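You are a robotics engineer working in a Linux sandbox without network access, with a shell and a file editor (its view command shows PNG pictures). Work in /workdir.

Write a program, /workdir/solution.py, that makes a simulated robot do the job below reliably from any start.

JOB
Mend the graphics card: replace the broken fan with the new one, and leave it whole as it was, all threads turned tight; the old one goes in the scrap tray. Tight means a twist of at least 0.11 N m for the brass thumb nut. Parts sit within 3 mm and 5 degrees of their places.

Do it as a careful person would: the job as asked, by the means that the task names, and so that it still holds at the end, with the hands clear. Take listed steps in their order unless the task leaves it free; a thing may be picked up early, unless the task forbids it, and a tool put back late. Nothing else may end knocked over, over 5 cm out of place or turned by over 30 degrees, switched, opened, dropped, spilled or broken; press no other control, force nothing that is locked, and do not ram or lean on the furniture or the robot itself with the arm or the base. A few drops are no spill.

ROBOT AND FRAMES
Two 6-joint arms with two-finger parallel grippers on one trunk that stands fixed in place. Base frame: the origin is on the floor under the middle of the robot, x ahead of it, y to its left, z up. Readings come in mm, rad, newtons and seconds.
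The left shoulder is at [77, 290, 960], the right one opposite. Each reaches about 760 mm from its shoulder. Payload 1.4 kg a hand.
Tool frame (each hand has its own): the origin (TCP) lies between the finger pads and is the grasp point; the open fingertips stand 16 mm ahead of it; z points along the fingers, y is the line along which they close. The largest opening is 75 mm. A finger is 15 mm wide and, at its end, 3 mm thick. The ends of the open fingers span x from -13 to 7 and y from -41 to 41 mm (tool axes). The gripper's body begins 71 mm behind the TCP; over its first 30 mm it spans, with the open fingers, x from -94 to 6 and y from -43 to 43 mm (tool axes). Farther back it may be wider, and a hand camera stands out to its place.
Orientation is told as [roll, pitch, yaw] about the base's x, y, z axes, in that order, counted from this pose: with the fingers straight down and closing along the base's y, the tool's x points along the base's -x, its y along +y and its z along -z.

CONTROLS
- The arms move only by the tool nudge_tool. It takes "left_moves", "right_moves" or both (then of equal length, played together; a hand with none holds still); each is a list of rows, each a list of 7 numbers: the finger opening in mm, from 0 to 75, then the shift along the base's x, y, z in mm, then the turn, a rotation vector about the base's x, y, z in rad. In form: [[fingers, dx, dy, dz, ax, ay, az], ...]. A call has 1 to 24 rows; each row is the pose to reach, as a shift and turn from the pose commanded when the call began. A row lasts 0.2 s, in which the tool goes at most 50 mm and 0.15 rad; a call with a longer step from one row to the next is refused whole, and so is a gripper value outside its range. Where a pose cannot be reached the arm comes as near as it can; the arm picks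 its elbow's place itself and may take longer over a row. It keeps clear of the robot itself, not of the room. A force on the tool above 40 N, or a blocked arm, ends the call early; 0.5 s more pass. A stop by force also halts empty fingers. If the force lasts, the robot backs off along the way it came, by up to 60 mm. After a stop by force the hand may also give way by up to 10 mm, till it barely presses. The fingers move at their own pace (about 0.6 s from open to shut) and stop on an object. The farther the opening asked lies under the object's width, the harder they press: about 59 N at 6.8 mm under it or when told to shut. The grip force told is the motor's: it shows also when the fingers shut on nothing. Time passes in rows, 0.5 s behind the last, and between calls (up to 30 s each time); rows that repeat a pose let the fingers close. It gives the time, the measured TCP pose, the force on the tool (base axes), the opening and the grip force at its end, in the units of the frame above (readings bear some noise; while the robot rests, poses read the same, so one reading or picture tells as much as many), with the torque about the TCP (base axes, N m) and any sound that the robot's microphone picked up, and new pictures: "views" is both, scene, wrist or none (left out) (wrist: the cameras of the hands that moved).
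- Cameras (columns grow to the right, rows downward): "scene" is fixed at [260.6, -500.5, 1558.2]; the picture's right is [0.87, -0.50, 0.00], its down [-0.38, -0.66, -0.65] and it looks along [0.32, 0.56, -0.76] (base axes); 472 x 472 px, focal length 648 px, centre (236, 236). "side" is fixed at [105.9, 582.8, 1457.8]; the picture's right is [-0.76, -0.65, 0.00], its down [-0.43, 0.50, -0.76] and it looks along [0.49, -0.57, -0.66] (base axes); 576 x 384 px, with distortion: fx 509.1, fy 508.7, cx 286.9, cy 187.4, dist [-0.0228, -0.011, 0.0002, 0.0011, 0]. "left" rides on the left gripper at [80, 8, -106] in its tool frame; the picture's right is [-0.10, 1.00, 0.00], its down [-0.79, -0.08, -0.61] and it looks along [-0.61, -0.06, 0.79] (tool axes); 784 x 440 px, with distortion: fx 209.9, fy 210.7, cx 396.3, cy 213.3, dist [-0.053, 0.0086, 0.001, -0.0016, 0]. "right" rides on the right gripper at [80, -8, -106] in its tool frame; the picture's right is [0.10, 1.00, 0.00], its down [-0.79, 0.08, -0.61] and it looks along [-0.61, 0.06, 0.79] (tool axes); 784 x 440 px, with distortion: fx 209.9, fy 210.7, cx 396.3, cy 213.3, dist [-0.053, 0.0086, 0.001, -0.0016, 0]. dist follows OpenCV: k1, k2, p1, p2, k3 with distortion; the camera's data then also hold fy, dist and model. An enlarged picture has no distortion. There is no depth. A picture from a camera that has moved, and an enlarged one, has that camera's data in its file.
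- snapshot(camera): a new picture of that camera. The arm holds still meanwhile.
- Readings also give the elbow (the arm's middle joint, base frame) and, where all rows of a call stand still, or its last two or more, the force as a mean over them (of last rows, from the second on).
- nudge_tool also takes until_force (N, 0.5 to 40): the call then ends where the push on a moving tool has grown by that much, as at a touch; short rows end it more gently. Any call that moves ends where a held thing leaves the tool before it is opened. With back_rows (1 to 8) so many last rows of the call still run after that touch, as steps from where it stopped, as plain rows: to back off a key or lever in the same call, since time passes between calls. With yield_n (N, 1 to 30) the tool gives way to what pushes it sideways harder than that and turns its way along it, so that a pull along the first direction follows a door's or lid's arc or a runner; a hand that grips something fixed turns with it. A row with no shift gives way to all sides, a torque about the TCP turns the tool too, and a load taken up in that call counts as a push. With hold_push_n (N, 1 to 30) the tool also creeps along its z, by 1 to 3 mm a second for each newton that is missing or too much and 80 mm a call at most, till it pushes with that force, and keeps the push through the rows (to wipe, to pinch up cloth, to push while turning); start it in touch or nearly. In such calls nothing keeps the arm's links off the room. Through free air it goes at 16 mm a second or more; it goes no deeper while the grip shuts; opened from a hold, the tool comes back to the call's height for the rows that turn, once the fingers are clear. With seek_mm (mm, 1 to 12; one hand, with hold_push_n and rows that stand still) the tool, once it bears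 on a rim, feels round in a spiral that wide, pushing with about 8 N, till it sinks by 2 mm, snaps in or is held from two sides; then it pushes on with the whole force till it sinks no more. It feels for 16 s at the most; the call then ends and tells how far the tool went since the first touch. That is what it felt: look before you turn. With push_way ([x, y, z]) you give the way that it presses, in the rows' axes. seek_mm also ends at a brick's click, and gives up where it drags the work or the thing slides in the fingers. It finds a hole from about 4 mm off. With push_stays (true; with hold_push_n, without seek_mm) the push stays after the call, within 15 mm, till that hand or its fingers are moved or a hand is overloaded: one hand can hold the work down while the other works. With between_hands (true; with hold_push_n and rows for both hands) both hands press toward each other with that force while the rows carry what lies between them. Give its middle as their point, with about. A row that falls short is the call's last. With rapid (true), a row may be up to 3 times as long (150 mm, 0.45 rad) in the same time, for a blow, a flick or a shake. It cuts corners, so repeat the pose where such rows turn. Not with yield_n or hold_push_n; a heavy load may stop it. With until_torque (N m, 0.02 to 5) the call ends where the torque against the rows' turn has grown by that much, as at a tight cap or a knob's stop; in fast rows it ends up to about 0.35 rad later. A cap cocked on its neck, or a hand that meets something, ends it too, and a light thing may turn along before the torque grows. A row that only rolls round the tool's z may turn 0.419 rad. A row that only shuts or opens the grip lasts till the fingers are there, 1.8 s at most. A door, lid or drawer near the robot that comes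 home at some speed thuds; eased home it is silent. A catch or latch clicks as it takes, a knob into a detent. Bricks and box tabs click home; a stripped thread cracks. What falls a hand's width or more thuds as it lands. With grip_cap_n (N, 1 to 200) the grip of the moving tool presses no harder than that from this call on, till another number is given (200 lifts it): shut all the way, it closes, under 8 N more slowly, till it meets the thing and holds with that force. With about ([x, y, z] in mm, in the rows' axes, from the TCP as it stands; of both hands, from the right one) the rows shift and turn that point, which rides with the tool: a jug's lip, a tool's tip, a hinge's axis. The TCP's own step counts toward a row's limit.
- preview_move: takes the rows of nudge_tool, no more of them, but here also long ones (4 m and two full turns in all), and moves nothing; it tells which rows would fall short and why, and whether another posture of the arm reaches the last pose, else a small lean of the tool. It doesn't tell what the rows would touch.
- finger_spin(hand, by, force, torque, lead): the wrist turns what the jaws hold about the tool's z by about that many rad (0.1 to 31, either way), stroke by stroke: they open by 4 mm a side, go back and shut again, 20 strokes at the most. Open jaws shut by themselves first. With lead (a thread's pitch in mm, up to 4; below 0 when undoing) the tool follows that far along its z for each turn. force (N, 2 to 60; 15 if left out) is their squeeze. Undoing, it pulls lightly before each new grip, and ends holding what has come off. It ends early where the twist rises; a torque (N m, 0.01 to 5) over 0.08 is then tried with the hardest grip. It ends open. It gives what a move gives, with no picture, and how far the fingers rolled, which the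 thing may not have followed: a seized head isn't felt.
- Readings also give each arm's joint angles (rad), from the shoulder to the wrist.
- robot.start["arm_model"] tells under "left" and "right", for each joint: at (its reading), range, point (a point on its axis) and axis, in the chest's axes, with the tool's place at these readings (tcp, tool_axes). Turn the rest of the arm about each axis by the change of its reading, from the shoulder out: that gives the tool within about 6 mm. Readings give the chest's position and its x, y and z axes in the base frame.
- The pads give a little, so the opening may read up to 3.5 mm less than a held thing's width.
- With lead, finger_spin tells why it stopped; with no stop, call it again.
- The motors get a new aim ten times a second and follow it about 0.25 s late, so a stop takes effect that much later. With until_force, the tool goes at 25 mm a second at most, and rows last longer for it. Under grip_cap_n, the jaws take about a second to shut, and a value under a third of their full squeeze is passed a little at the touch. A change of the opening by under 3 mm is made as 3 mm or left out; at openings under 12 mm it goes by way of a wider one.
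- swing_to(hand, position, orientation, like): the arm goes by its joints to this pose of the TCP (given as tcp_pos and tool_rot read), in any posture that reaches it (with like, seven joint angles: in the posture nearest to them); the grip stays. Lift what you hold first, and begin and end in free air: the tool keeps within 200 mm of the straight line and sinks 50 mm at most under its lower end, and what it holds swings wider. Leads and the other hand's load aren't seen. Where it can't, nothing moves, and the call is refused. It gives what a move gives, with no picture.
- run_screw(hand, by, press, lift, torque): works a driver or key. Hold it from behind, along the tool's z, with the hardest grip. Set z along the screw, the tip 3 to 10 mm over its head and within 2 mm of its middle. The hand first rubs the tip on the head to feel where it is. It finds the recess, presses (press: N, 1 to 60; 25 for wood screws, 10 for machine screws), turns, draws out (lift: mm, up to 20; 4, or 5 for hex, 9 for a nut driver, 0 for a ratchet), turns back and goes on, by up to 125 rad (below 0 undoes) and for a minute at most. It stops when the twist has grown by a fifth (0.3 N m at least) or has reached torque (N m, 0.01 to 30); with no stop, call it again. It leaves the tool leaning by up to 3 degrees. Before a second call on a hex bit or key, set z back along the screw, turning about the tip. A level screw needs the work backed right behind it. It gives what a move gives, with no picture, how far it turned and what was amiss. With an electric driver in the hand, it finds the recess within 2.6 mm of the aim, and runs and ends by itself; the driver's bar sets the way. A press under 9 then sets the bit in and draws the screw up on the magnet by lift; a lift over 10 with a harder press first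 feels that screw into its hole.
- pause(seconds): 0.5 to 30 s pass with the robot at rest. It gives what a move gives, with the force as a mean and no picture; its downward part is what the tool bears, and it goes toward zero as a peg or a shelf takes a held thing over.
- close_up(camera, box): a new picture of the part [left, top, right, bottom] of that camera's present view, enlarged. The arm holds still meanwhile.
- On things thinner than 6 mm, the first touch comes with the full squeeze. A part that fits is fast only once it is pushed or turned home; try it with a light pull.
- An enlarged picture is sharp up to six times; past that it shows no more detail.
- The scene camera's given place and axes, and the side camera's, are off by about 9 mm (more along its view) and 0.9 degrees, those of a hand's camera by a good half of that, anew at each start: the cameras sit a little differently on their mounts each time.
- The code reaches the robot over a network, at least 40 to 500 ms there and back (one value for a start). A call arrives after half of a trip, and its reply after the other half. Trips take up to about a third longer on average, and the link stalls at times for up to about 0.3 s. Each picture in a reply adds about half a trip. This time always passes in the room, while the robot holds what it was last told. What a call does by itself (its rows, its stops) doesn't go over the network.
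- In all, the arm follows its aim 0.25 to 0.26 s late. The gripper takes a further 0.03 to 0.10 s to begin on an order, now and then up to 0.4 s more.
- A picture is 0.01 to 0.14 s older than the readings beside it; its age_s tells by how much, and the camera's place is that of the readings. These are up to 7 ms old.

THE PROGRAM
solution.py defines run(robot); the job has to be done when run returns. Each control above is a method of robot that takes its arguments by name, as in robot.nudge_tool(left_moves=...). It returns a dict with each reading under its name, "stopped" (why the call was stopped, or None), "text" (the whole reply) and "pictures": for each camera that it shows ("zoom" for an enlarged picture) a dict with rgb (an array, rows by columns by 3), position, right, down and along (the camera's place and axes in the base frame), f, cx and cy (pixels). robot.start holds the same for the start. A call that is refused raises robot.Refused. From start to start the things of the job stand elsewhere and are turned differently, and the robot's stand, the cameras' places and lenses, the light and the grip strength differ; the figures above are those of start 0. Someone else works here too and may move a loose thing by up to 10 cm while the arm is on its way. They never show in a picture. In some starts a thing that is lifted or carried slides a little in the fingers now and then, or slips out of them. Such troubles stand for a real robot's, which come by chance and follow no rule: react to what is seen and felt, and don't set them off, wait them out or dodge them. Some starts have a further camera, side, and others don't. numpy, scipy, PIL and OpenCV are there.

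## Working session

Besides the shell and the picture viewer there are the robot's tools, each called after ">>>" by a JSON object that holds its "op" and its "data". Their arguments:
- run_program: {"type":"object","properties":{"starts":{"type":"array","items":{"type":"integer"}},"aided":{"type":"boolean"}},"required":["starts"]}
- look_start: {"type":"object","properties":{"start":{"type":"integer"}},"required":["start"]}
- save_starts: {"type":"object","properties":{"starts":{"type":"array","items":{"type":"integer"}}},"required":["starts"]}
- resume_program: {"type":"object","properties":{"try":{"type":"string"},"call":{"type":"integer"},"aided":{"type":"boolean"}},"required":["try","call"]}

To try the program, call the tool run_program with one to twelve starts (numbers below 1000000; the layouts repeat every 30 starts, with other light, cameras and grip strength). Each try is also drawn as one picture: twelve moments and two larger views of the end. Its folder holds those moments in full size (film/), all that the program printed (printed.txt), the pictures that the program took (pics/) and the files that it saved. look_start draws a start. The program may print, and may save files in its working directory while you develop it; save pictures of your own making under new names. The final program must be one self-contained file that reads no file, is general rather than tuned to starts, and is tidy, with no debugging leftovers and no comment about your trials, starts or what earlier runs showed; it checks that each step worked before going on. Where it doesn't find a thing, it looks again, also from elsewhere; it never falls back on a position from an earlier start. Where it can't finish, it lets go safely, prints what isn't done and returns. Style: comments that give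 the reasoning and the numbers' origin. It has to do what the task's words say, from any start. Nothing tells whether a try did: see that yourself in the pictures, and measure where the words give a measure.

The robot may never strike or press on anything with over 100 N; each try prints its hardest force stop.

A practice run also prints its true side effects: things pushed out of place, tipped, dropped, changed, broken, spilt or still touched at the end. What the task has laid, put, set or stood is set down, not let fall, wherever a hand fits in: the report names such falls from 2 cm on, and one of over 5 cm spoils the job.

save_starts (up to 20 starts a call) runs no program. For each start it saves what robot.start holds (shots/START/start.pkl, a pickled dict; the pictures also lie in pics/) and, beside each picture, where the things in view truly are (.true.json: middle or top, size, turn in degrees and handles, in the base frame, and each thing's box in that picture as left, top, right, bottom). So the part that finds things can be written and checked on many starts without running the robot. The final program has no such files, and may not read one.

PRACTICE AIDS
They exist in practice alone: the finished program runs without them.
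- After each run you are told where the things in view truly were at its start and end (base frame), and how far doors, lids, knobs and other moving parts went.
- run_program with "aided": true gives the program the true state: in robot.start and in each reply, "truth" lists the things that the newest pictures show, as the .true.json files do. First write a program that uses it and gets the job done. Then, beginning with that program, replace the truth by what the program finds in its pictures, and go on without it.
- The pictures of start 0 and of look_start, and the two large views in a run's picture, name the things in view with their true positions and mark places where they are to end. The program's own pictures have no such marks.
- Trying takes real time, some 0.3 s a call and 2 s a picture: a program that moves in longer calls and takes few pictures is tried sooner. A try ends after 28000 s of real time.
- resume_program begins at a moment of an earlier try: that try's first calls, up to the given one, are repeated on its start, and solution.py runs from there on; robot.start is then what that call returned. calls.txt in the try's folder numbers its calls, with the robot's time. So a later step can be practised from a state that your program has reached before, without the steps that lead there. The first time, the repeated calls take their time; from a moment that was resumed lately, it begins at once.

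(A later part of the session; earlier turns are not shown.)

```bash
cd /workdir && cat src/15_things.py src/20_arm.py
```

```text
# ---------------------------------------------------------------- the things
# A thing's frame lies in the middle of its top, z up. The card's frame is that of its shroud,
# with x from the bracket towards the broken fan. The sizes were measured by fitting each
# outline to close-ups from several sides, and hold to about 0.1 mm.

TABLE = 740.0    # nominal; what it is off by goes into each arm's calibration
STUD_X, STUD_TOP = 67.0, 8.0
FAN_X, FAN_Z, PEG_TOP = 27.95, -3.2, -5.5


class Thing:
    period = 2 * np.pi     # the turn after which it looks the same
    ways = 2               # from so many sides the fingers can take it
    mark = (0, 0, 0)       # the middle of its tell-tale colour
    patch = 40             # how wide that colour spreads
    balance = 0            # the x of its centre of mass
    leeway = 0.07          # how far from level it may be found

    def __init__(self, name):
        self.name = name
        self.pose = None      # where it was last seen,
        self.missing = False  # and whether it has since failed to be there
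        self.seat = None      # its place in the card's frame, if it belongs to the card
        self.fitted = False   # whether it sits there
        self.in_hand = None   # its pose in the tool's frame, while it is held

    @property
    def height(self):
        return -self.low[2]

    def put(self, pose):
        self.pose, self.missing = pose, False

    def lying(self, x, y, yaw):
        return at(x, y, TABLE + self.height, yaw)

    def body(self, margin=0):
        return corners(np.subtract(self.low, margin), np.add(self.high, margin))

    def underside(self, margin=0):
        """Points at most 12 mm apart all over its bottom."""
        ticks = [np.linspace(a - margin, b + margin, int((b - a + 2 * margin) / 12) + 2)
                 for a, b in zip(self.low[:2], self.high[:2])]
        return np.array([[x, y, self.low[2]] for x in ticks[0] for y in ticks[1]])

    def distance(self, points):
        """How far points (base frame) lie outside it, seen from above."""
        local = apply(inv(self.pose), points)[..., :2]
        return np.linalg.norm(local - np.clip(local, self.low[:2], self.high[:2]), axis=-1)

    def grip(self, yaw, lean):
        """The tool's pose in this thing's frame. The hand leans back towards its camera to reach
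        farther; it then also takes the thing nearer its edge, and the tip's lower corner, 5.5 mm
        off its middle, keeps the same depth."""
        tip = at(-17 * lean, 0, 5.5 * np.sin(lean) - self.depth)
        return at(self.balance, yaw=yaw) @ tip @ frame(rot([0, -lean, 0])) @ at(z=FINGER_TIP) @ DOWN

    def covers(self, view, pose):
        """The pixels that it takes up at this pose (camera frame)."""
        return view.area(apply(pose, self.body()), convex=True)

    def recognised(self, fit, share):
        return fit.share >= share and fit.count >= min(50, 0.3 * len(fit.edges.points))


class Fan(Thing):
    low, high, period, ways = (-25, -25, -10), (25, 25, 0), np.pi / 2, 4
    width, opening = 50, 68
    clear = PEG_TOP - FAN_Z + 10   # so far above its seat it is just off its pins
    holes = joined(ring([x, y, 0], 2.3, -1, GREY, 10) for x in (-20, 20) for y in (-20, 20))
    label = ring([0, 0, -0.55], 7.18, 1, RED, 32)  # white on the blue hub
    blades, wall = ring([0, 0, 0], 23.47, 1, BLUE, 48), ring([0, 0, 0], 23.47, -1, RED, 24)

    @property
    def depth(self):
        """How far down its sides the fingers go. They must not catch the wider heat sink."""
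        return 6 if self.fitted else 8

    def face(self, eye):
        """Behind the bore's near rim the eye sees bright blades, under the far one a dark wall."""
        near = np.sum((eye - self.blades.points) * self.blades.darker, 1) > 0.3 * eye[2]
        far = np.sum((eye - self.wall.points) * self.wall.darker, 1) > 0
        return self.holes + self.label + self.blades[near] + self.wall[far]

    def edges(self, eye):
        """The face, and as much of the dark frame's outline as has a light ground behind it."""
        far, near = box_sides(eye, 25, 25, 4, -1, RED, 3.0)
        if self.in_hand is not None:
            return self.face(eye) + far
        return self.face(eye) + far + near.moved(at(z=-9.7))

    @staticmethod
    def tint(red, green, blue):
        return blue - red > 0.35


class BrokenFan(Fan):
    label = Fan.label[:0]  # its own is beige on beige
    blades, wall = ring([0, 0, 0], 23.47, 1, RED, 48), ring([0, 0, 0], 23.47, -1, GREY, 48)

    @staticmethod
    def tint(red, green, blue):
        return (red - blue > 0.45) & (red - green < 0.55) & (green - blue < 0.7)


class Shroud(Thing):
    low, high, period, patch = (-79, -29.5, -19), (79, 29.5, 0), np.pi, 110
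    width, opening, depth = 59, 75, 12
    clear = STUD_TOP + 2.4
    holes = [ring([x, 0, 0], 22.5, -1, RED, 64) for x in (-28, 28)]

    def edges(self, eye):
        # Where a wall faces the eye, the rim is white on white.
        return box_sides(eye, 79, 29.5, 5, 1, RED)[0] + joined(self.holes)

    def covers(self, view, pose):
        area = super().covers(view, pose)
        for hole in self.holes:
            top, under = (view.area(apply(pose @ at(z=z), hole.points)) for z in (0, -2.5))
            area *= 1 - top * under
        return area

    @staticmethod
    def tint(red, green, blue):
        return (green > 0.25) & (red - blue > 0.1)


class Nut(Thing):
    low, high, patch, period, ways = (-8, -8, -16), (8, 8, 0), 16, 0, 8
    width, opening, depth = 15.8, 34, 10
    clear, leeway = STUD_TOP, 0.003
    middle = np.array([0, 0, -8])
    pitch, thread = 0.8, 4.7   # it leaves its thread so far above the shroud, still on the stud
    rise = 0.0                 # how far above the shroud it stands while it is on its stud

    def edges(self, eye):
        """Its outline: bright or dark, brass has less blue and more red in it than its ground.
        The knurls' mean radius is 7.9 mm and the plain collar's 7.6 mm."""
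        ground = (-0.6, 0, 1)
        towards = np.arctan2(eye[1], eye[0])
        half = np.arccos(min(1, 7.8 / np.hypot(eye[0], eye[1])))
        edges = (ring([0, 0, -15.56], 7.6, -1, ground, 30, towards, half)
                 + ring([0, 0, -1.2], 7.9, -1, ground, 30, towards + np.pi, np.pi - half))
        for angle in (towards - half, towards + half):
            out = np.array([np.cos(angle), np.sin(angle), 0])
            edges += segment(7.6 * out - [0, 0, 15], 7.6 * out - [0, 0, 10], -out, ground, 1.5)
            edges += segment(7.9 * out - [0, 0, 8], 7.9 * out - [0, 0, 2], -out, ground, 1.5)
        return edges

    @staticmethod
    def tint(red, green, blue):
        return (green - blue > 0.7) & (red - green < 0.75)


class Tray(Thing):
    low, high, period, patch = (-60, -55, -26), (60, 55, 0), np.pi, 100
    floor, mark = -22, (0, 0, -18)

    def edges(self, eye):
        far, near = box_sides(eye, 60, 55, 12, -1, (-1, 1, 0), 3.0)
        return far + near.moved(at(z=-25))

    @staticmethod
    def tint(red, green, blue):
        return red - green > 0.75


def card_board():
    """The green board and its gold contacts, told from the mat by hue, since they mirror the
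    lamps and may be darker or brighter than it."""
    z, green, gold = -27.9, (0, -1, 1), (-1, 0, 1)
    return joined([segment([-95, 36.1, z], [80, 36.1, z], [0, -1, 0], green, 4),
                   segment([31, -33.1, z], [80, -33.1, z], [0, 1, 0], green, 4),
                   segment([-95, -33.1, z], [-61, -33.1, z], [0, 1, 0], green, 4),
                   segment([82.25, -31, z], [82.25, 34, z], [-1, 0, 0], green, 3),
                   segment([-43, -35.5, z], [27, -35.5, z], [0, 1, 0], RED, 3),
                   segment([-43, -40.65, z], [27, -40.65, z], [0, 1, 0], gold, 3),
                   segment([-57.6, -36.5, z], [-57.6, -40, z], [1, 0, 0], gold, 1),
                   segment([27.0, -36.5, z], [27.0, -40, z], [-1, 0, 0], gold, 1)])


def card_metal():
    """The ends of the heat sink's 18 fins and the three sockets behind the bracket."""
    fins = [Edges([[s * 76.2, y, -13] for y in np.linspace(-25.85, 25.85, 18)], [0, 1, 0], [s, 0, 0], RED)
            for s in (1, -1)]
    sockets = [segment([-88.2, y - 6, -21.2], [-88.2, y + 6, -21.2], [1, 0, 0], RED)
               + joined(segment([-97, y + 8 * s, -21.2], [-89, y + 8 * s, -21.2], [0, s, 0], RED) for s in (1, -1))
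               for y in (-20.2, 1.9, 23.95)]
    return joined(fins + sockets)


class Card(Thing):
    low, high = (-102, -42, -32), (84, 38, 16)
    width, opening, depth, balance = 59, 75, 14, -5
    mark, tint = (-FAN_X, 0, FAN_Z), staticmethod(Fan.tint)
    board, metal = card_board(), card_metal()

    def __init__(self):
        super().__init__("card")
        self.shroud, self.old_fan, self.new_fan = Shroud("shroud"), BrokenFan("broken fan"), Fan("new fan")
        self.nuts = [Nut("thumb nut at the card's end"), Nut("thumb nut by the bracket")]
        self.parts = [self.shroud, self.old_fan, self.new_fan, *self.nuts]
        seats = [at(), at(FAN_X, 0, FAN_Z), at(FAN_X, 0, FAN_Z), at(STUD_X, 0, 16), at(-STUD_X, 0, 16)]
        for part, seat in zip(self.parts, seats):
            part.seat, part.fitted = seat, part is not self.new_fan

    def put(self, pose):
        super().put(pose)
        for part in self.parts:
            if part.fitted:
                part.put(pose @ part.seat)

    def round_shroud(self, eye):
        """What shows of the card itself while its shroud is on."""
        seen = ~blocked(eye, self.board.points, Shroud.low, Shroud.high)
        return self.board[seen] + Fan.label.moved(at(*self.mark))

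    def edges(self, eye):
        if self.shroud.fitted:
            return self.shroud.edges(eye).moved(self.shroud.seat) + self.round_shroud(eye)
        base = self.board + self.metal
        hidden = (blocked(eye, base.points, (-75, -26, -28), (75, 26, -13.2))
                  | blocked(eye, base.points, (-53, -25, -13), (53, 25, FAN_Z)))
        fans = [(self.new_fan, at(*self.mark))] + [(fan, fan.seat) for fan in (self.old_fan, self.new_fan) if fan.fitted]
        return base[~hidden] + joined(fan.face(eye - seat[:3, 3]).moved(seat) for fan, seat in fans)


# ---------------------------------------------------------------- the arms

class Trouble(Exception):
    """A step that could not be done."""


class Link:
    """The robot and its newest readings."""

    def __init__(self, robot):
        self.robot, self.readings = robot, robot.start

    def call(self, name, **arguments):
        try:
            reply = getattr(self.robot, name)(**arguments)
        except self.robot.Refused as why:
            raise Trouble(f"{name} was refused: {why}")
        if "left_tcp_pos" in reply:
            self.readings = reply
        return reply


class Camera:
    """A camera that is fixed in the room."""

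    def __init__(self, link, name):
        self.link, self.name = link, name
        self.wide = View(link.robot.start["pictures"][name])

    @property
    def pose(self):
        return self.wide.pose

    def view(self, reply):
        view = View(next(iter(reply["pictures"].values())))
        view.pose = self.pose
        return view

    def snapshot(self):
        return self.view(self.link.call("snapshot", camera=self.name))

    def close_up(self, points):
        """An enlarged picture that holds these points (base frame)."""
        size = np.array([self.wide.width, self.wide.height])
        spots = self.wide.project(apply(inv(self.pose), points))
        low, high = np.clip(spots.min(0), 0, size - 40), np.clip(spots.max(0), 40, size)
        box = [int(v) for v in (*low, *np.maximum(high, low + 20))]
        return self.view(self.link.call("close_up", camera=self.name, box=box))


class HandCamera(Camera):
    """A camera that rides on a hand. The hand is masked out of its views."""

    def __init__(self, arm):
        super().__init__(arm.link, arm.side)
        self.arm = arm
        self.seat = self.seat_as_told = inv(arm.read_pose()) @ self.wide.pose

    @property
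    def pose(self):
        return self.arm.pose @ self.seat

    def view(self, reply):
        view = super().view(reply)
        outlines = [apply(inv(self.seat), outline) for outline in finger_outlines(self.arm.gap)]
        return view.without(np.max([view.area(outline) for outline in outlines], 0))

    def calibrate(self):
        """Find the camera's true seat on the hand from the open fingers in its picture."""
        told, edges = inv(self.seat_as_told), finger_edges(self.arm.gap)
        view = super().view(self.link.call("close_up", camera=self.name, box=[306, 170, 486, 270]))
        fit = max((Fit(view, lambda eye: edges, told @ at(0.8 * across, y, 0.6 * across),
                       (8, 8, 8, 0.008, 0.008, 0.008), (30, 20, 12, 8, 5, 3, 2), told)
                   for across in (-9, -4.5, 0, 4.5, 9) for y in (-7, 0, 7)), key=lambda fit: fit.count)
        self.seat = inv(fit.pose)
        return fit.share > 0.7


class Chain:
    """The kinematics that robot.start tells for one arm."""
    JOINTS = [0, 1, 3, 4, 5, 6]  # the third of the seven listed joints does not move

    def __init__(self, model, chest):
        self.zero = np.array(model["at"])[self.JOINTS]
        self.limits = np.array(model["range"])[self.JOINTS]
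        self.points = np.array(model["point"])[self.JOINTS] + chest
        axes = np.array(model["axis"])[self.JOINTS]
        self.axes = axes / np.linalg.norm(axes, axis=1)[:, None]
        u, _, v = np.linalg.svd(np.array(model["tool_axes"]).T)
        self.tool = frame(u @ v, np.array(model["tcp"]) + chest)
        self.foot = self.points[0, :2]
        self.wrist = apply(inv(self.tool), self.points[3])
        self.length = np.linalg.norm(np.diff(self.points[1:4], axis=0), axis=1).sum()

    def forward(self, q, slopes=False):
        pose, axes, points = np.eye(4), [], []
        for axis, point, angle in zip(self.axes, self.points, q - self.zero):
            axes.append(pose[:3, :3] @ axis)
            points.append(apply(pose, point))
            turn = rot(axis * angle)
            pose = pose @ frame(turn, point - turn @ point)
        pose = pose @ self.tool
        if not slopes:
            return pose
        return pose, np.r_[np.cross(axes, pose[:3, 3] - points).T, np.transpose(axes)]

    def inverse(self, goal, q):
        """Joint angles for a pose, and by how much they miss it (1 rad counts as 300 mm)."""
        weights = np.array([1, 1, 1, 300, 300, 300.0])
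        for _ in range(40):
            pose, slopes = self.forward(q, True)
            miss = gap_between(goal, pose) * weights
            if np.linalg.norm(miss) < 0.01:
                break
            slopes *= weights[:, None]
            step = np.linalg.solve(slopes.T @ slopes + 50 * np.eye(6), slopes.T @ miss)
            moved = np.clip(q + step * min(1, 0.4 / abs(step).max()), *self.limits.T)
            if abs(moved - q).max() < 1e-6:
                break
            q = moved
        return q, np.linalg.norm(miss)

    def bearing(self, place):
        return np.arctan2(place[1] - self.foot[1], place[0] - self.foot[0])

    def roll(self, pose):
        """How far a tool that points about downward is turned from the arm's bearing."""
        return wrap(np.arctan2(-pose[0, 1], pose[1, 1]) - self.bearing(pose[:3, 3]))

    def stretch(self, pose):
        """The distance from shoulder to wrist at this pose, as a share of the longest."""
        wrist = apply(pose, self.wrist)
        out = np.linalg.norm(wrist[:2] - self.foot) - np.linalg.norm(self.points[1, :2] - self.foot)
        return np.hypot(out, wrist[2] - self.points[1, 2]) / self.length


class Arm:
    """One arm, driven by where its fingers truly are rather than by where they are read."""

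    # How far each joint trails its command before friction lets it go, and the play between its
    # motor and its link (half widths, measured with small steps in free air).
    DEAD_BAND = np.array([0.34, 1.2, 0.68, 0.6, 0.7, 0.72]) * DEG
    BIAS = np.array([0.05, -0.1, -0.15, 0, 0.02, 0.02]) * DEG
    PLAY = np.array([0.15, 0, 0, 0.07, 0.09, 0.06]) * DEG  # gravity keeps the arm's own links to one side

    # Spread of the unknown errors: six joint offsets, the shoulder's height, the hand's seat on
    # the wrist (six), and last the x, y and heading of the thing that is being looked at.
    SPREAD = np.r_[[1.5 * DEG] * 6, 6, [0.8] * 3, [0.3 * DEG] * 3, 100, 100, 1]

    def __init__(self, link, side):
        self.link, self.side = link, side
        start = link.robot.start
        self.chain = Chain(start["arm_model"][side], start["chest position"])
        self.errors, self.doubt = np.zeros(16), np.diag(self.SPREAD ** 2)
        self.landmark, self.taught = None, False
        self.lead = np.zeros(6)   # command minus reading, per joint
        self.play = np.zeros(6)   # reading minus link, per joint
        self.q = self.read_joints()
        self.opening = min(75.0, self.gap)
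        self.camera = HandCamera(self)
        self.held = None

    # ---- where it is

    def reading(self, name):
        return self.link.readings[f"{self.side}_{name}"]

    def read_pose(self):
        roll, pitch, yaw = self.reading("tool_rot")
        turn = rot([0, 0, yaw]) @ rot([0, pitch, 0]) @ rot([roll, 0, 0])
        return frame(turn, self.reading("tcp_pos")) @ DOWN

    def read_joints(self):
        # The pose is told more finely than the joint angles are.
        told = np.array(self.reading("joint angles"))[Chain.JOINTS]
        return self.chain.inverse(self.read_pose(), told)[0]

    def pose_with(self, errors):
        bent = self.chain.forward(self.q - self.play + errors[:6])
        return at(z=errors[6]) @ bent @ twist(errors[7:13])

    @property
    def pose(self):
        return self.pose_with(self.errors)

    @property
    def gap(self):
        return self.reading("finger_gap")

    def joints_for(self, pose, near):
        """The readings (without play) at which the tool truly has this pose, and the miss."""
        bent = at(z=-self.errors[6]) @ pose @ inv(twist(self.errors[7:13]))
        q, miss = self.chain.inverse(bent, near + self.errors[:6])
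        return q - self.errors[:6], miss

    def learn(self, thing, fit):
        """Kalman update of the arm's errors from the sight of a thing that lies flat.

        Its height and level are known. Its place is taken, in this order, to be just what it was
        at the last update, about where it was last seen, or anywhere."""
        def misfit(step):
            errors = self.errors + step
            lies = thing.lying(*errors[13:])
            return untwist(inv(lies) @ self.pose_with(errors) @ self.camera.seat @ fit.pose)

        noise = np.diag(np.r_[[0.7] * 3, [0.25 * DEG] * 3] ** 2 + (3 * fit.doubt) ** 2)
        places = [(None, None)] * (self.landmark is thing)
        places += [(thing.pose, (8, 8, 3 * DEG))] * (thing.pose is not None)
        for pose, spread in places + [(self.camera.pose @ fit.pose, self.SPREAD[13:])]:
            if pose is not None:
                self.errors[13:] = pose[0, 3], pose[1, 3], yaw_of(pose)
                self.doubt[13:], self.doubt[:, 13:] = 0, 0
                self.doubt[13:, 13:] = np.diag(np.square(spread))
            miss, slopes = jacobian(misfit, self.SPREAD * 1e-4)
            weight = np.linalg.inv(slopes @ self.doubt @ slopes.T + noise)
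            if miss @ weight @ miss < 22:  # chi-square of six values, passed once in a thousand
                gain = self.doubt @ slopes.T @ weight
                self.errors -= gain @ miss
                self.doubt -= gain @ slopes @ self.doubt
                self.doubt[:6, :6] += np.eye(6) * (0.02 * DEG) ** 2  # sag changes with posture
                self.landmark, self.taught = thing, True
                return
        self.landmark = None

    # ---- moving

    def lead_for(self, q, way):
        """How much further the joints are commanded to make them go this way (-1 to 1 each).
        The shoulder takes 0.4 degrees more to lift for each 100 mm that the wrist is farther out."""
        reach = np.linalg.norm(apply(self.chain.forward(q), self.chain.wrist)[:2] - self.chain.foot)
        load = np.array([0, 0.002 * DEG * (reach - 355), 0, 0, 0, 0])
        return way * (self.DEAD_BAND + load) + self.BIAS - load

    def send(self, rows, rapid=False):
        """Play rows of (opening, joint aims, how much further each joint is commanded)."""
        limits = np.array([47, 0.145]) * (3 if rapid else 1)  # just under a row's
        last, steps = self.q + self.lead, []
        for opening, aim, lead in rows:
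            step = gap_between(self.chain.forward(aim + lead), self.chain.forward(last))
            # Near full stretch a fast elbow outruns the shoulder, and the hand dips.
            count = int(max(*np.linalg.norm(step.reshape(2, 3), axis=1) / limits, abs(aim + lead - last)[2] / 0.1)) + 1
            steps += [(opening, aim, command) for command in np.linspace(last, aim + lead, count + 1)[1:]]
            last = aim + lead
        for first in range(0, len(steps), 24):
            openings, aims, commands = zip(*steps[first:first + 24])
            origin, command = self.chain.forward(self.q + self.lead), commands[-1]
            moves = [[float(opening), *gap_between(self.chain.forward(q), origin).tolist()]
                     for opening, q in zip(openings, commands)]
            reply = self.link.call("nudge_tool", **{f"{self.side}_moves": moves}, rapid=rapid)
            stop = reply["stopped"] or next((key for key in reply if "out of reach" in key), None)
            if stop:  # the command is then unknown, and a swing to where the arm stands sets it anew
                aims, command = (), self.read_joints()
                with contextlib.suppress(Trouble):
                    self.link.call("swing_to", hand=self.side, position=self.reading("tcp_pos"),
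                                   orientation=self.reading("tool_rot"), like=self.reading("joint angles"))
            before, self.q, self.opening = self.q, self.read_joints(), openings[-1]
            for step in np.diff([before, *aims[:-1], self.q], axis=0):
                self.play = np.clip(self.play + step, -self.PLAY, self.PLAY)
            self.lead = command - self.q
            if stop:
                raise Trouble(f"the {self.side} arm stopped: {stop}")

    def follow(self, poses, opening=None, rapid=False):
        """Go through these true poses, each joint led by its dead band in the way that it goes.

        With an opening the fingers go there first, while the arm pushes no way."""
        q, rows, way = self.q - self.play, [], np.clip(self.lead / self.DEAD_BAND, -1, 1)
        if opening is None:
            opening = self.opening
        else:
            way, idle = 0, self.lead_for(q, 0)
            rows = [(self.opening, self.q, idle)] * 2 + [(opening, self.q, idle)]
        if opening == 0:
            self.landmark = None  # shut fingers move things
        for pose in poses:
            aim, miss = self.joints_for(pose, q)
            if miss > 5:
                raise Trouble(f"the {self.side} arm cannot reach {pose[:3, 3].round()}")
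            way = np.clip(way + (aim - q) / (0.1 * DEG), -1, 1)
            rows.append((opening, aim + way * self.PLAY, self.lead_for(aim, way)))
            q = aim
        rest = rows[-1:] * (2 if len(poses) > 1 else 0)  # lets the joints stop before they are read
        self.send(rows + rest, rapid)

    def fingers(self, opening):
        self.follow([], opening)

    def line(self, goal, step, start=None):
        """Poses on the straight way to goal; the wrist turns round by the side it can."""
        start = self.pose if start is None else start
        headings = [self.chain.bearing(pose[:3, 3]) + self.chain.roll(pose) for pose in (start, goal)]
        leans = [rot([0, 0, -h]) @ pose[:3, :3] for h, pose in zip(headings, (start, goal))]
        lean, shift = rotvec(leans[1] @ leans[0].T), goal[:3, 3] - start[:3, 3]
        turn = headings[1] - headings[0]
        count = int(max(np.linalg.norm(shift) / step, np.hypot(np.linalg.norm(lean), turn) / 0.12)) + 1
        return [frame(rot([0, 0, headings[0] + s * turn]) @ rot(s * lean) @ leans[0],
                      start[:3, 3] + s * shift) for s in np.arange(1, count + 1) / count]

    def move(self, goal, step=10.0, opening=None):
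        self.follow(self.line(goal, step), opening)

    def slopes(self, point):
        """How a point of the tool shifts, and the tool turns, with each joint."""
        pose, slopes = self.chain.forward(self.q, True)
        slopes[:3] += np.cross(slopes[3:].T, pose[:3, :3] @ point).T
        return slopes

    def slant(self, point):
        """How far a point of the tool goes in x and y for each mm that the shoulder lifts it."""
        way = self.slopes(point)[:3, 1]
        return way[:2] / way[2]

    def dip(self, depth):
        """Lower the tool by the shoulder alone. Joints that start one after the other make it
        stray by 1 to 3 mm; this way is slanted, but known exactly."""
        step = np.array([0, -depth / self.slopes((0, 0, 0))[2, 1], 0, 0, 0, 0])
        aims = np.linspace(self.q, self.q + step, int(depth / 1.2) + 2)
        self.send([(self.opening, aim, self.lead_for(aim, np.sign(aim - self.q))) for aim in aims])

    def touch_down(self):
        """Go down in short steps till the tool no longer follows."""
        for _ in range(40):
            before = self.pose
            self.move(at(z=-8) @ before, 2.5)
            if self.pose[2, 3] > before[2, 3] - 3:
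                return

    def settle(self, goal, slack, point=(0, 0, 0), tries=10, slant=(0, 0)):
        """Bring a point of the tool within slack (sideways, height, tilt, heading) of its goal,
        where sideways counts from the line of this slant. Gives the number of tries that it took.

        A joint that moves lands with a scatter of about 0.15 degrees, so each try moves as few
        joints as will do and leaves the rest stuck in the middle of their dead bands."""
        weights = np.eye(6)
        weights[:2, 2] -= slant
        weights /= np.array(slack)[[0, 0, 1, 2, 2, 3], None]
        choices = [np.array(c) for c in itertools.product((False, True), repeat=6) if any(c)]
        for done in range(tries):
            miss = weights @ gap_between(goal @ at(*point), self.pose @ at(*point))
            if abs(miss).max() < 1:
                return done
            slopes = weights @ self.slopes(point)
            best, step = np.inf, None
            for moved in choices:
                part = np.linalg.lstsq(slopes[:, moved], miss, rcond=None)[0]
                cost = (np.sum((miss - slopes[:, moved] @ part) ** 2)
                        + np.sum((slopes[:, moved] * 0.07 * DEG) ** 2))
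                if cost < best:
                    best, step = cost, np.zeros(6)
                    step[moved] = part
            way = np.sign(step)
            step *= min(1, 2.5 * DEG / abs(step).max())
            aim = self.q + step + abs(way) * (way * self.PLAY - self.play)
            lead = self.lead_for(aim, 0.9 * way)
            self.send([(self.opening, aim, np.where(way * (self.lead - lead) > 0, self.lead, lead))])
        return tries
```

```bash
cd /workdir && cat src/30_table.py src/40_hands.py
```

```text
# ---------------------------------------------------------------- the table

class Ground:
    """The table seen from above: where the mat is, and how far the view over it is open."""
    CELL, CORNER = 2.5, np.array([100, -560])
    GRID = np.dstack([*(np.mgrid[:320, :500] * CELL + CORNER[:, None, None]), np.zeros((320, 500))])

    # Beyond the mat anything may stand, and the leaflet does. It rises 265 mm as it leans back
    # about 100, and the same steep slope is kept from the things on the mat.
    SLOPE = 2.5

    def __init__(self):
        self.mat, self.open = np.zeros((2, 320, 500), np.uint8)
        self.room = self.beyond = np.zeros((320, 500), np.float32)

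    def cells(self, points):
        cells = np.round((np.asarray(points)[..., :2] - self.CORNER) / self.CELL).astype(int)
        return tuple(np.clip(cells, 0, np.array(self.mat.shape) - 1).T)

    def colours(self, view, z):
        """Which cells of the plane at height z a view shows, and their red, green and blue as
        logarithms relative to the mat's, which takes out the lamps' and the camera's cast."""
        points = apply(inv(view.pose), self.GRID + [0, 0, z])
        shown = view.shows(points)
        colours = np.log(view.sample(view.project(points), view.image) + 8)
        middle = shown & (abs(self.GRID[..., :2] - [430, 50]) < [130, 250]).all(-1)  # mostly mat
        if middle.sum() < 1000:
            middle = shown
        samples = colours[middle] if middle.any() else np.zeros((1, 3))
        blueness = samples[:, 2] - samples[:, 0]
        samples = samples[blueness >= np.median(blueness) - 0.1]  # drops the floor and the table
        mat = np.median(samples - samples[:, 1:2], 0) + np.median(samples[:, 1])
        return shown, np.moveaxis(colours - mat, -1, 0)

    def seeds(self, view, thing):
        """The places where a view shows most of this thing's colour, best first."""
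        z = thing.lying(0, 0, 0)[2, 3] + thing.mark[2]
        shown, colours = self.colours(view, z)
        size = int(thing.patch / self.CELL) | 1
        amount = cv2.GaussianBlur((shown & thing.tint(*colours)).astype(np.float32), (0, 0), size / 3)
        peaks = (amount > 0.06) & (amount >= cv2.dilate(amount, np.ones((size, size))))
        if thing.pose is not None:  # what has been seen before is moved or rolls only so far
            peaks &= thing.distance(self.GRID) < 200
        return (self.GRID[peaks] + [0, 0, z])[np.argsort(-amount[peaks])]

    def add(self, view, things):
        """Take in the mat that a view shows: the largest patch of its colour, in light or shade,
        together with what is known to lie on it."""
        shown, (red, green, blue) = self.colours(view, TABLE)
        blueness = cv2.GaussianBlur(blue - red, (0, 0), 1.5)
        plain = shown & (blueness > -0.04) & (blueness < 0.15) & (green > -1)  # table and paper: under -0.06
        plain = cv2.morphologyEx(plain.astype(np.uint8), cv2.MORPH_OPEN, np.ones((7, 7)))
        for thing in things:
            plain |= thing.distance(self.GRID) < 20
        outlines = cv2.findContours(plain, cv2.RETR_EXTERNAL, cv2.CHAIN_APPROX_NONE)[0]
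        if not outlines:
            return
        outline = max(outlines, key=cv2.contourArea)
        cv2.fillPoly(self.mat, [cv2.convexHull(outline)], 1)
        eye = tuple(int(v) for v in self.cells(view.pose[:3, 3])[::-1])
        for point in outline[:, 0]:  # nothing tall stands between the eye and the mat that it sees
            cv2.line(self.open, eye, tuple(int(v) for v in point), 1, 2)
        self.open[self.GRID[..., 0] < 300] = 1  # where the arms themselves stand
        self.room = cv2.distanceTransform(self.mat & self.open, cv2.DIST_L2, 5) * self.CELL
        self.beyond = cv2.distanceTransform(1 - self.open, cv2.DIST_L2, 5) * self.CELL

    def headroom(self, points, things, margin):
        """How far the lowest of these points is above what stands within margin of it."""
        beyond = self.beyond[self.cells(points)]
        tops = np.where(beyond > 0, TABLE + self.SLOPE * (beyond + margin), 0)
        for thing in things:
            top = thing.pose[2, 3] + thing.high[2]
            tops = np.maximum(tops, top - self.SLOPE * np.maximum(thing.distance(points) - margin, 0))
        return (points[:, 2] - tops).min()

    def free(self, thing, pose, others, margin):
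        """Whether the thing would lie on the mat here, that far from its edge and the others."""
        points = apply(pose, thing.underside())
        return (self.room[self.cells(points)].min() > margin
                and all(other.distance(points).min() > margin for other in others))

    def places(self, near):
        """Places on the mat, 15 mm apart, the nearest first."""
        places = self.GRID[::6, ::6, :2][self.room[::6, ::6] > 30]
        return places[np.argsort(np.linalg.norm(places - near[:2], axis=1))]


# ---------------------------------------------------------------- seeing and handling

# Slack for Arm.settle: sideways, height, tilt and heading.
ROUGH, FINE = (2, 3, 2 * DEG, 3 * DEG), (0.7, 1.2, 1 * DEG, 1.5 * DEG)
LEANS = np.array([0, 12, 22, 32, 40]) * DEG  # beyond 40 degrees the camera would touch the table
HOVER = 60       # a thing is first looked at from so far above the grip
CLEARANCE = 12   # kept while travelling: four times what the tool strays from its path
ELBOW_ROOM = 25  # kept round what is put down, for the fingers that take it again


def along_ray(eye, pose, point, z):
    """The pose, slid along the line of sight to one of its points till that is at height z."""
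    ray = apply(pose, point) - eye
    return at(*(ray * ((z - eye[2]) / ray[2] - 1))) @ pose


class Bench:
    """The two arms, what they know of the table, and how they move things about on it."""

    def __init__(self, robot):
        link = Link(robot)
        self.left, self.right = self.arms = [Arm(link, side) for side in ("left", "right")]
        self.room_cameras = [Camera(link, name) for name in ("scene", "side") if name in robot.start["pictures"]]
        self.card, self.tray, self.ground = Card(), Tray("scrap tray"), Ground()
        self.things = [self.card, self.tray, *self.card.parts]
        self.parked = []

    def lying(self, but=None):
        """What lies about by itself."""
        return [thing for thing in self.things
                if thing.pose is not None and thing.in_hand is None and not thing.fitted and thing is not but]

    # ---- seeing

    def view_of(self, camera, thing, points):
        """A close-up, without what is held in front of the thing or lies on it."""
        view = camera.close_up(points)
        covers = [(arm.held, arm.pose @ arm.held.in_hand) for arm in self.arms if arm.held not in (None, thing)]
        if thing in (self.card, self.tray) and thing.pose is not None:
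            covers += [(other, other.pose) for other in self.lying(thing) if thing.distance(other.pose[:3, 3]) == 0]
        for other, pose in covers:
            view = view.without(other.covers(view, inv(view.pose) @ pose))
        return view

    def is_good_fan(self, thing, place):
        """The card's good fan looks like the other two, and must never be taken for one."""
        card = self.card
        return (isinstance(thing, Fan) and card.pose is not None
                and np.linalg.norm(place[:2] - apply(card.pose, card.mark)[:2]) < 32)

    def over_another(self, thing, pose):
        return any(other.distance(pose[:3, 3]) < 5 for other in self.lying(thing))

    def match(self, view, thing, poses, span):
        """The thing's fit within span of any of these poses, or None."""
        spread = (span, span, span, thing.leeway, thing.leeway, 0.1)
        guesses = [inv(view.pose) @ pose for pose in poses]
        on_card = self.card.pose is not None and self.card.distance(poses[0][:3, 3]) < 10
        model = thing.face if isinstance(thing, Fan) and on_card and thing.in_hand is None else thing.edges
        # A true fit loses up to half of its edges in shadow. A false one finds a quarter of them
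        # in a narrow search and 40 % in a wide one.
        step, keep, share = (1.5, 3, 0.45) if span < 10 else (3, 6, 0.55)
        fit = search(view, model, guesses, spread, span, step, keep)
        if thing.recognised(fit, share) and not self.is_good_fan(thing, (view.pose @ fit.pose)[:3, 3]):
            return fit

    def guesses(self, view, thing, pose):
        """This pose turned every way about the thing's mark, and at other heights on the same
        line of sight: the arm may be off, or the thing may have fallen on another."""
        count = max(1, round(thing.period / (10 * DEG)))
        turns = thing.period * (np.arange(count) - count // 2) / count
        mark, z = at(*thing.mark), apply(pose, thing.mark)[2]
        return [along_ray(view.pose[:3, 3], pose @ mark @ at(yaw=turn) @ inv(mark), thing.mark, z + lift)
                for turn in turns for lift in (0, 16, 32, -16)]

    def note(self, arm, thing, fit):
        """Take in a sighting by a hand's camera."""
        if not isinstance(thing, (Nut, Tray)):  # these show their tilt too poorly to learn from
            arm.learn(thing, fit)
        pose = arm.camera.pose @ fit.pose
        if isinstance(thing, Nut) and abs(pose[2, 3] - TABLE - thing.height) < 6:
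            # So small a thing shows its distance less well than the table's height is known.
            pose = along_ray(arm.camera.pose[:3, 3], pose, thing.middle, TABLE + thing.height / 2)
        thing.put(pose)

    def scan(self, camera, view, thing):
        """Look for a thing wherever a wide view shows its colour."""
        span, size = 10 + thing.patch / 4, np.linalg.norm(np.subtract(thing.body(), thing.mark), axis=1).max()
        seeds = [seed for seed in self.ground.seeds(view, thing) if not self.is_good_fan(thing, seed)]
        if isinstance(thing, Nut):
            others = [nut for nut in self.card.nuts if nut is not thing and not nut.missing]
            seeds = [seed for seed in seeds if all(nut.distance(seed) > 8 for nut in others)]
        for seed in seeds[:5]:
            reach = size + span
            close = self.view_of(camera, thing, seed + corners((-reach, -reach, 0), (reach, reach, 0)))
            pose = at(*seed, 0 if thing.pose is None else yaw_of(thing.pose)) @ inv(at(*thing.mark))
            fit = self.match(close, thing, self.guesses(close, thing, pose), span)
            if fit:
                if isinstance(camera, HandCamera) and not isinstance(thing, (Nut, Tray)):
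                    camera.arm.learn(thing, fit)
                pose = camera.pose @ fit.pose
                if pose[2, 3] < TABLE + thing.height + 8 or not self.over_another(thing, pose):
                    pose = along_ray(camera.pose[:3, 3], pose, (0, 0, 0), TABLE + thing.height)
                thing.put(level(pose))
                return True
        return False

    def locate(self, arm, thing, stray=np.inf):
        """Look at a thing from near. If it is not about where it was, plans made for it are void."""
        thing = self.card if thing.fitted else thing
        before = thing.pose
        view = self.view_of(arm.camera, thing, apply(before, thing.body(10)))
        fit = self.match(view, thing, [before @ at(yaw=turn) for turn in (0, -0.06, 0.06)], 7.5)
        if not fit:
            view = self.view_of(arm.camera, thing, apply(before, thing.body(33)))
            fit = self.match(view, thing, self.guesses(view, thing, before), 33)
        if not fit:
            thing.missing = True
            self.scan(arm.camera, arm.camera.snapshot(), thing)
            raise Trouble(f"the {thing.name} is not where it was")
        self.note(arm, thing, fit)
        if np.linalg.norm(apply(thing.pose, thing.body()) - apply(before, thing.body()), axis=1).max() > stray:
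            raise Trouble(f"the {thing.name} has moved")

    def viewpoints(self, arm):
        """High and near the robot, clear of anything on the table: first one that looks out over
        the mat, then the parking place, which looks down on its near side, then two more."""
        s = 1 if arm is self.left else -1
        return [at(x, s * y, z, -s * yaw) @ frame(rot([0, -lean, 0])) @ DOWN for x, y, z, yaw, lean in
                ((350, 300, 1000, 0.55, 0.7), (270, 360, 950, 0.3, 0), (350, 130, 1000, 0.1, 0.55),
                 (360, 150, 950, 0.6, 0.1))]

    def look_round(self, arm, viewpoint, wanted):
        self.travel(arm, viewpoint, 75)
        view = arm.camera.snapshot()
        for thing in wanted:
            if thing.missing or (thing is self.card and not arm.taught):
                self.scan(arm.camera, view, thing)
                view.pose = arm.camera.pose
        if arm.taught:  # before that, the view's direction is some degrees off
            self.ground.add(view, [thing for thing in self.lying() if not thing.missing])

    def find(self, wanted):
        """Look for those of these things that are missing, from everywhere there is to look."""
        for arm in self.arms:
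            for viewpoint in self.viewpoints(arm):
                if any(thing.missing for thing in wanted):
                    self.look_round(arm, viewpoint, wanted)
        for thing in wanted:
            for camera in self.room_cameras:
                if thing.missing:
                    self.park_both()
                    self.scan(camera, camera.snapshot(), thing)
            if thing.missing:
                raise Trouble(f"the {thing.name} is nowhere to be seen")

    def look_in_hand(self, arm, view=None):
        """Measure how the held thing sits in the fingers, and tell whether it was recognised."""
        thing, pose = arm.held, arm.pose @ arm.held.in_hand
        view = view or arm.camera.close_up(apply(pose, thing.body(10)))
        # The pads leave it free to slide along them and to swivel about the line between them.
        swivels = [arm.pose @ frame(rot([0, angle, 0]), (0, 0, 10)) @ at(z=-10) @ thing.in_hand
                   for angle in (0, -0.15, 0.15, -0.3, 0.3)]
        fit = self.match(view, thing, [pose], 4.5) or self.match(view, thing, swivels, 15)
        if fit:
            seen = arm.camera.seat @ fit.pose
            if isinstance(thing, Nut):  # its depth between the fingers is known better than it is seen
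                seen = along_ray(arm.camera.seat[:3, 3], seen, thing.middle, apply(thing.in_hand, thing.middle)[2])
            thing.in_hand = seen
        return bool(fit)

    # ---- planning

    def strain(self, arm, pose, thing):
        """How awkward a tool pose is for taking or leaving a thing; infinite out of reach. The
        unit is one degree of lean, and a millimetre of lacking room counts as four."""
        stretches = [arm.chain.stretch(at(z=z) @ pose) for z in (0, HOVER)]
        roll, lean = abs(arm.chain.roll(pose)), tilt_of(pose @ DOWN)
        if max(stretches) > 0.975 or min(stretches) < 0.45 or roll + 0.6 * lean > 1.8:
            return np.inf
        fingers, body = (apply(pose, points) for points in hand_points(thing.opening))
        tip, others = apply(pose, (0, 0, FINGER_TIP)), self.lying(thing)
        beside = [other for other in others if other.distance(tip) > 0]
        room = min(self.ground.headroom(body, others, 8), self.ground.headroom(fingers, beside, 4))
        cost = lean / DEG + 4 * roll ** 2 + 300 * max(0, max(stretches) - 0.93) + 4 * max(0, 5 - room)
        if isinstance(thing, Fan) and self.card.distance(tip) == 0:  # only the long sides have room
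            cost += 1000 * (1 - abs(pose[:3, 1] @ self.card.pose[:3, 1]))
        return cost

    def plan(self, thing, start, goals, arms, leans=LEANS):
        """The easiest way to take a thing from start to one of goals: (strain, arm, grip, goal)."""
        best = (np.inf, None, None, None)
        for arm, way, lean in itertools.product(arms, range(thing.ways), leans):
            grip = thing.grip(2 * np.pi * way / thing.ways, lean)
            taking = self.strain(arm, start @ grip, thing)
            for goal in goals if taking < best[0] else ():
                total = taking + self.strain(arm, goal @ grip, thing)
                if total < best[0]:
                    best = (total, arm, grip, goal)
        return best

    def spots(self, thing, near, yaws, margin=ELBOW_ROOM):
        """Poses at which the thing can lie on the mat, the nearest first."""
        others = self.lying(thing)
        for place in self.ground.places(near):
            for yaw in yaws:
                pose = thing.lying(*place, yaw)
                if self.ground.free(thing, pose, others, margin):
                    yield pose

    # ---- moving

    def travel(self, arm, goal, opening=None):
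        """Up, over and down, and no higher than need be, so that what slips falls a short way."""
        for other in self.arms:
            if other is not arm and other not in self.parked:
                self.park(other)
        self.parked = [other for other in self.arms if other is not arm]
        points = np.concatenate(hand_points(arm.gap if opening is None else opening))
        if arm.held:
            points = np.r_[points, apply(arm.held.in_hand, arm.held.underside())]
        path, rises = [arm.pose], []
        for pose in arm.line(goal, 25)[:-1]:
            bearing, excess = arm.chain.bearing(pose[:3, 3]), max(0, arm.chain.stretch(pose) - 0.975)
            path.append(at(*(-excess * arm.chain.length * np.array([np.cos(bearing), np.sin(bearing)]))) @ pose)
        path.append(goal)
        for pose in path:
            low = apply(pose, points)
            # A loose part that has been moved unseen stands up to 20 mm high.
            room = min(self.ground.headroom(low, self.lying(), CLEARANCE), low[:, 2].min() - TABLE - 20)
            rises.append(max(0, (1 if arm.held else 3) * CLEARANCE - room))
        over = [at(z=max(rises[max(0, k - 1):k + 2])) @ pose for k, pose in enumerate(path)]
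        climb = arm.line(over[0], 15) + over[:1] * 2 if rises[0] > 3 else []  # the arm cuts corners
        arm.follow(climb + over[1:] + arm.line(goal, 15, over[-1]), opening)

    def park(self, arm):
        was_parked, self.parked = self.parked, self.arms
        try:
            self.travel(arm, self.viewpoints(arm)[1], None if arm.held else 75)
        finally:
            self.parked = was_parked
        self.parked = [*was_parked, arm]

    def park_both(self):
        for arm in self.arms:
            if arm not in self.parked:
                self.park(arm)

    def hold(self, arm, thing):
        """Check that the shut fingers are on the thing, and from now on count it as held."""
        if not self.grips(arm, thing):
            raise Trouble(f"the fingers shut to {arm.gap} mm, which is not the {thing.name}")
        arm.held, thing.in_hand, thing.fitted = thing, inv(arm.pose) @ thing.pose, False

    @staticmethod
    def grips(arm, thing):
        return -3.5 < arm.gap - thing.width < 0.7  # the pads give up to 3.5 mm

    def pick(self, arm, thing, grip):
        self.travel(arm, at(z=HOVER) @ thing.pose @ grip, thing.opening)
        self.locate(arm, thing)
        high, low = (at(z=z) @ thing.pose @ grip for z in (HOVER - 15, thing.depth + 9))
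        arm.follow(arm.line(high, 15) + arm.line(low, 10, high))
        self.locate(arm, thing, stray=12)
        arm.settle(at(z=thing.depth + 9) @ thing.pose @ grip, ROUGH)
        arm.move(thing.pose @ grip, 4)
        self.locate(arm, thing, stray=6)
        arm.settle(thing.pose @ grip, FINE)
        arm.fingers(0)
        self.hold(arm, thing)
        arm.move(at(z=24) @ arm.pose, 3)  # slowly, and far enough to clear any pins

    def let_go(self, arm):
        thing = arm.held
        thing.put(arm.pose @ thing.in_hand)
        arm.held = thing.in_hand = None
        arm.fingers(min(thing.opening, thing.width + 14))

    def set_down(self, arm, goal):
        """Lower the held thing till it stands at goal, and only then let go of it."""
        thing = arm.held
        over = at(z=30) @ goal @ inv(thing.in_hand)
        self.travel(arm, over)
        self.look_in_hand(arm)
        # The joints are soft: the card hangs 13 mm low, and 5 mm too far presses with about 4 N.
        sag = np.clip(over[2, 3] - arm.pose[2, 3], 0, 15)
        near, pressed = (at(z=z) @ goal @ inv(thing.in_hand) for z in (8 + sag, -5))
        arm.follow(arm.line(near, 7, over) + arm.line(pressed, 2.5, near))
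        if apply(arm.pose @ thing.in_hand, thing.underside())[:, 2].min() > goal[2, 3] - thing.height + 6:
            self.ground.room[self.ground.cells(apply(goal, thing.underside()))] = 0
            raise Trouble(f"something is in the way of the {thing.name}")
        self.let_go(arm)
        thing.put(level(thing.pose, goal[2, 3]))
        arm.move(at(z=HOVER - 10) @ arm.pose)

    def put_aside(self, arm):
        """Set the held thing down on the best of the free spots nearby."""
        thing, here = arm.held, arm.pose @ arm.held.in_hand
        yaws = yaw_of(here) + np.array([0, -30, 30, -60, 60, -90, 90]) * DEG
        rated = ((self.strain(arm, spot @ inv(thing.in_hand), thing)
                  + 0.2 * np.linalg.norm(spot[:2, 3] - here[:2, 3]), spot)
                 for spot in self.spots(thing, here[:3, 3], yaws))
        choice = list(itertools.islice((pair for pair in rated if pair[0] < np.inf), 150))
        if not choice:
            raise Trouble(f"there is no room for the {thing.name}")
        self.set_down(arm, min(choice, key=lambda pair: pair[0])[1])

    def fetch(self, thing, goals, arms, leans=LEANS):
        """Take a thing so that one of these arms can bring it to one of goals; gives the arm and
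        the goal. If no one grip does, it is first moved to where both arms reach with ease."""
        strain, arm, grip, goal = self.plan(thing, thing.pose, goals, arms, leans)
        if strain > 150:  # out of reach, or the hand would not fit in
            yaws = np.arange(0, thing.period or 1, 30 * DEG)
            relays = []
            for spot in itertools.islice(self.spots(thing, np.array([340, 0]), yaws), 0, 200, 7):
                turned = [spot @ at(yaw=2 * np.pi * way / thing.ways) for way in range(thing.ways)]
                first = self.plan(thing, thing.pose, turned if thing.period < 4 else [spot], self.arms)
                if first[0] < np.inf:
                    relays.append((first[0] + self.plan(thing, first[3], goals, arms, leans)[0], *first[1:]))
            relay = min(relays, key=lambda way: way[0], default=(np.inf,))
            if relay[0] < strain:
                self.pick(relay[1], thing, relay[2])
                self.set_down(relay[1], relay[3])
                strain, arm, grip, goal = self.plan(thing, thing.pose, goals, arms, leans)
        if strain == np.inf:
            raise Trouble(f"the {thing.name} is out of reach")
        self.pick(arm, thing, grip)
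        return arm, goal

    def recover(self):
        """After a trouble: empty the hands, lift them clear, and find what has gone astray."""
        for arm in self.arms:
            thing = arm.held
            if thing and not self.grips(arm, thing):
                fell = arm.pose @ thing.in_hand
                self.let_go(arm)
                thing.put(thing.lying(fell[0, 3], fell[1, 3], yaw_of(fell)))
                thing.missing = True
            if arm not in self.parked:
                opening = None if arm.held else min(75, arm.gap + 16)
                arm.move(at(z=30) @ arm.pose, 5, opening)
                for thing in self.things:
                    if thing.missing and thing.pose is not None:
                        self.scan(arm.camera, arm.camera.snapshot(), thing)
            if arm.held:
                self.put_aside(arm)
        self.find([thing for thing in self.things if thing.missing])
```

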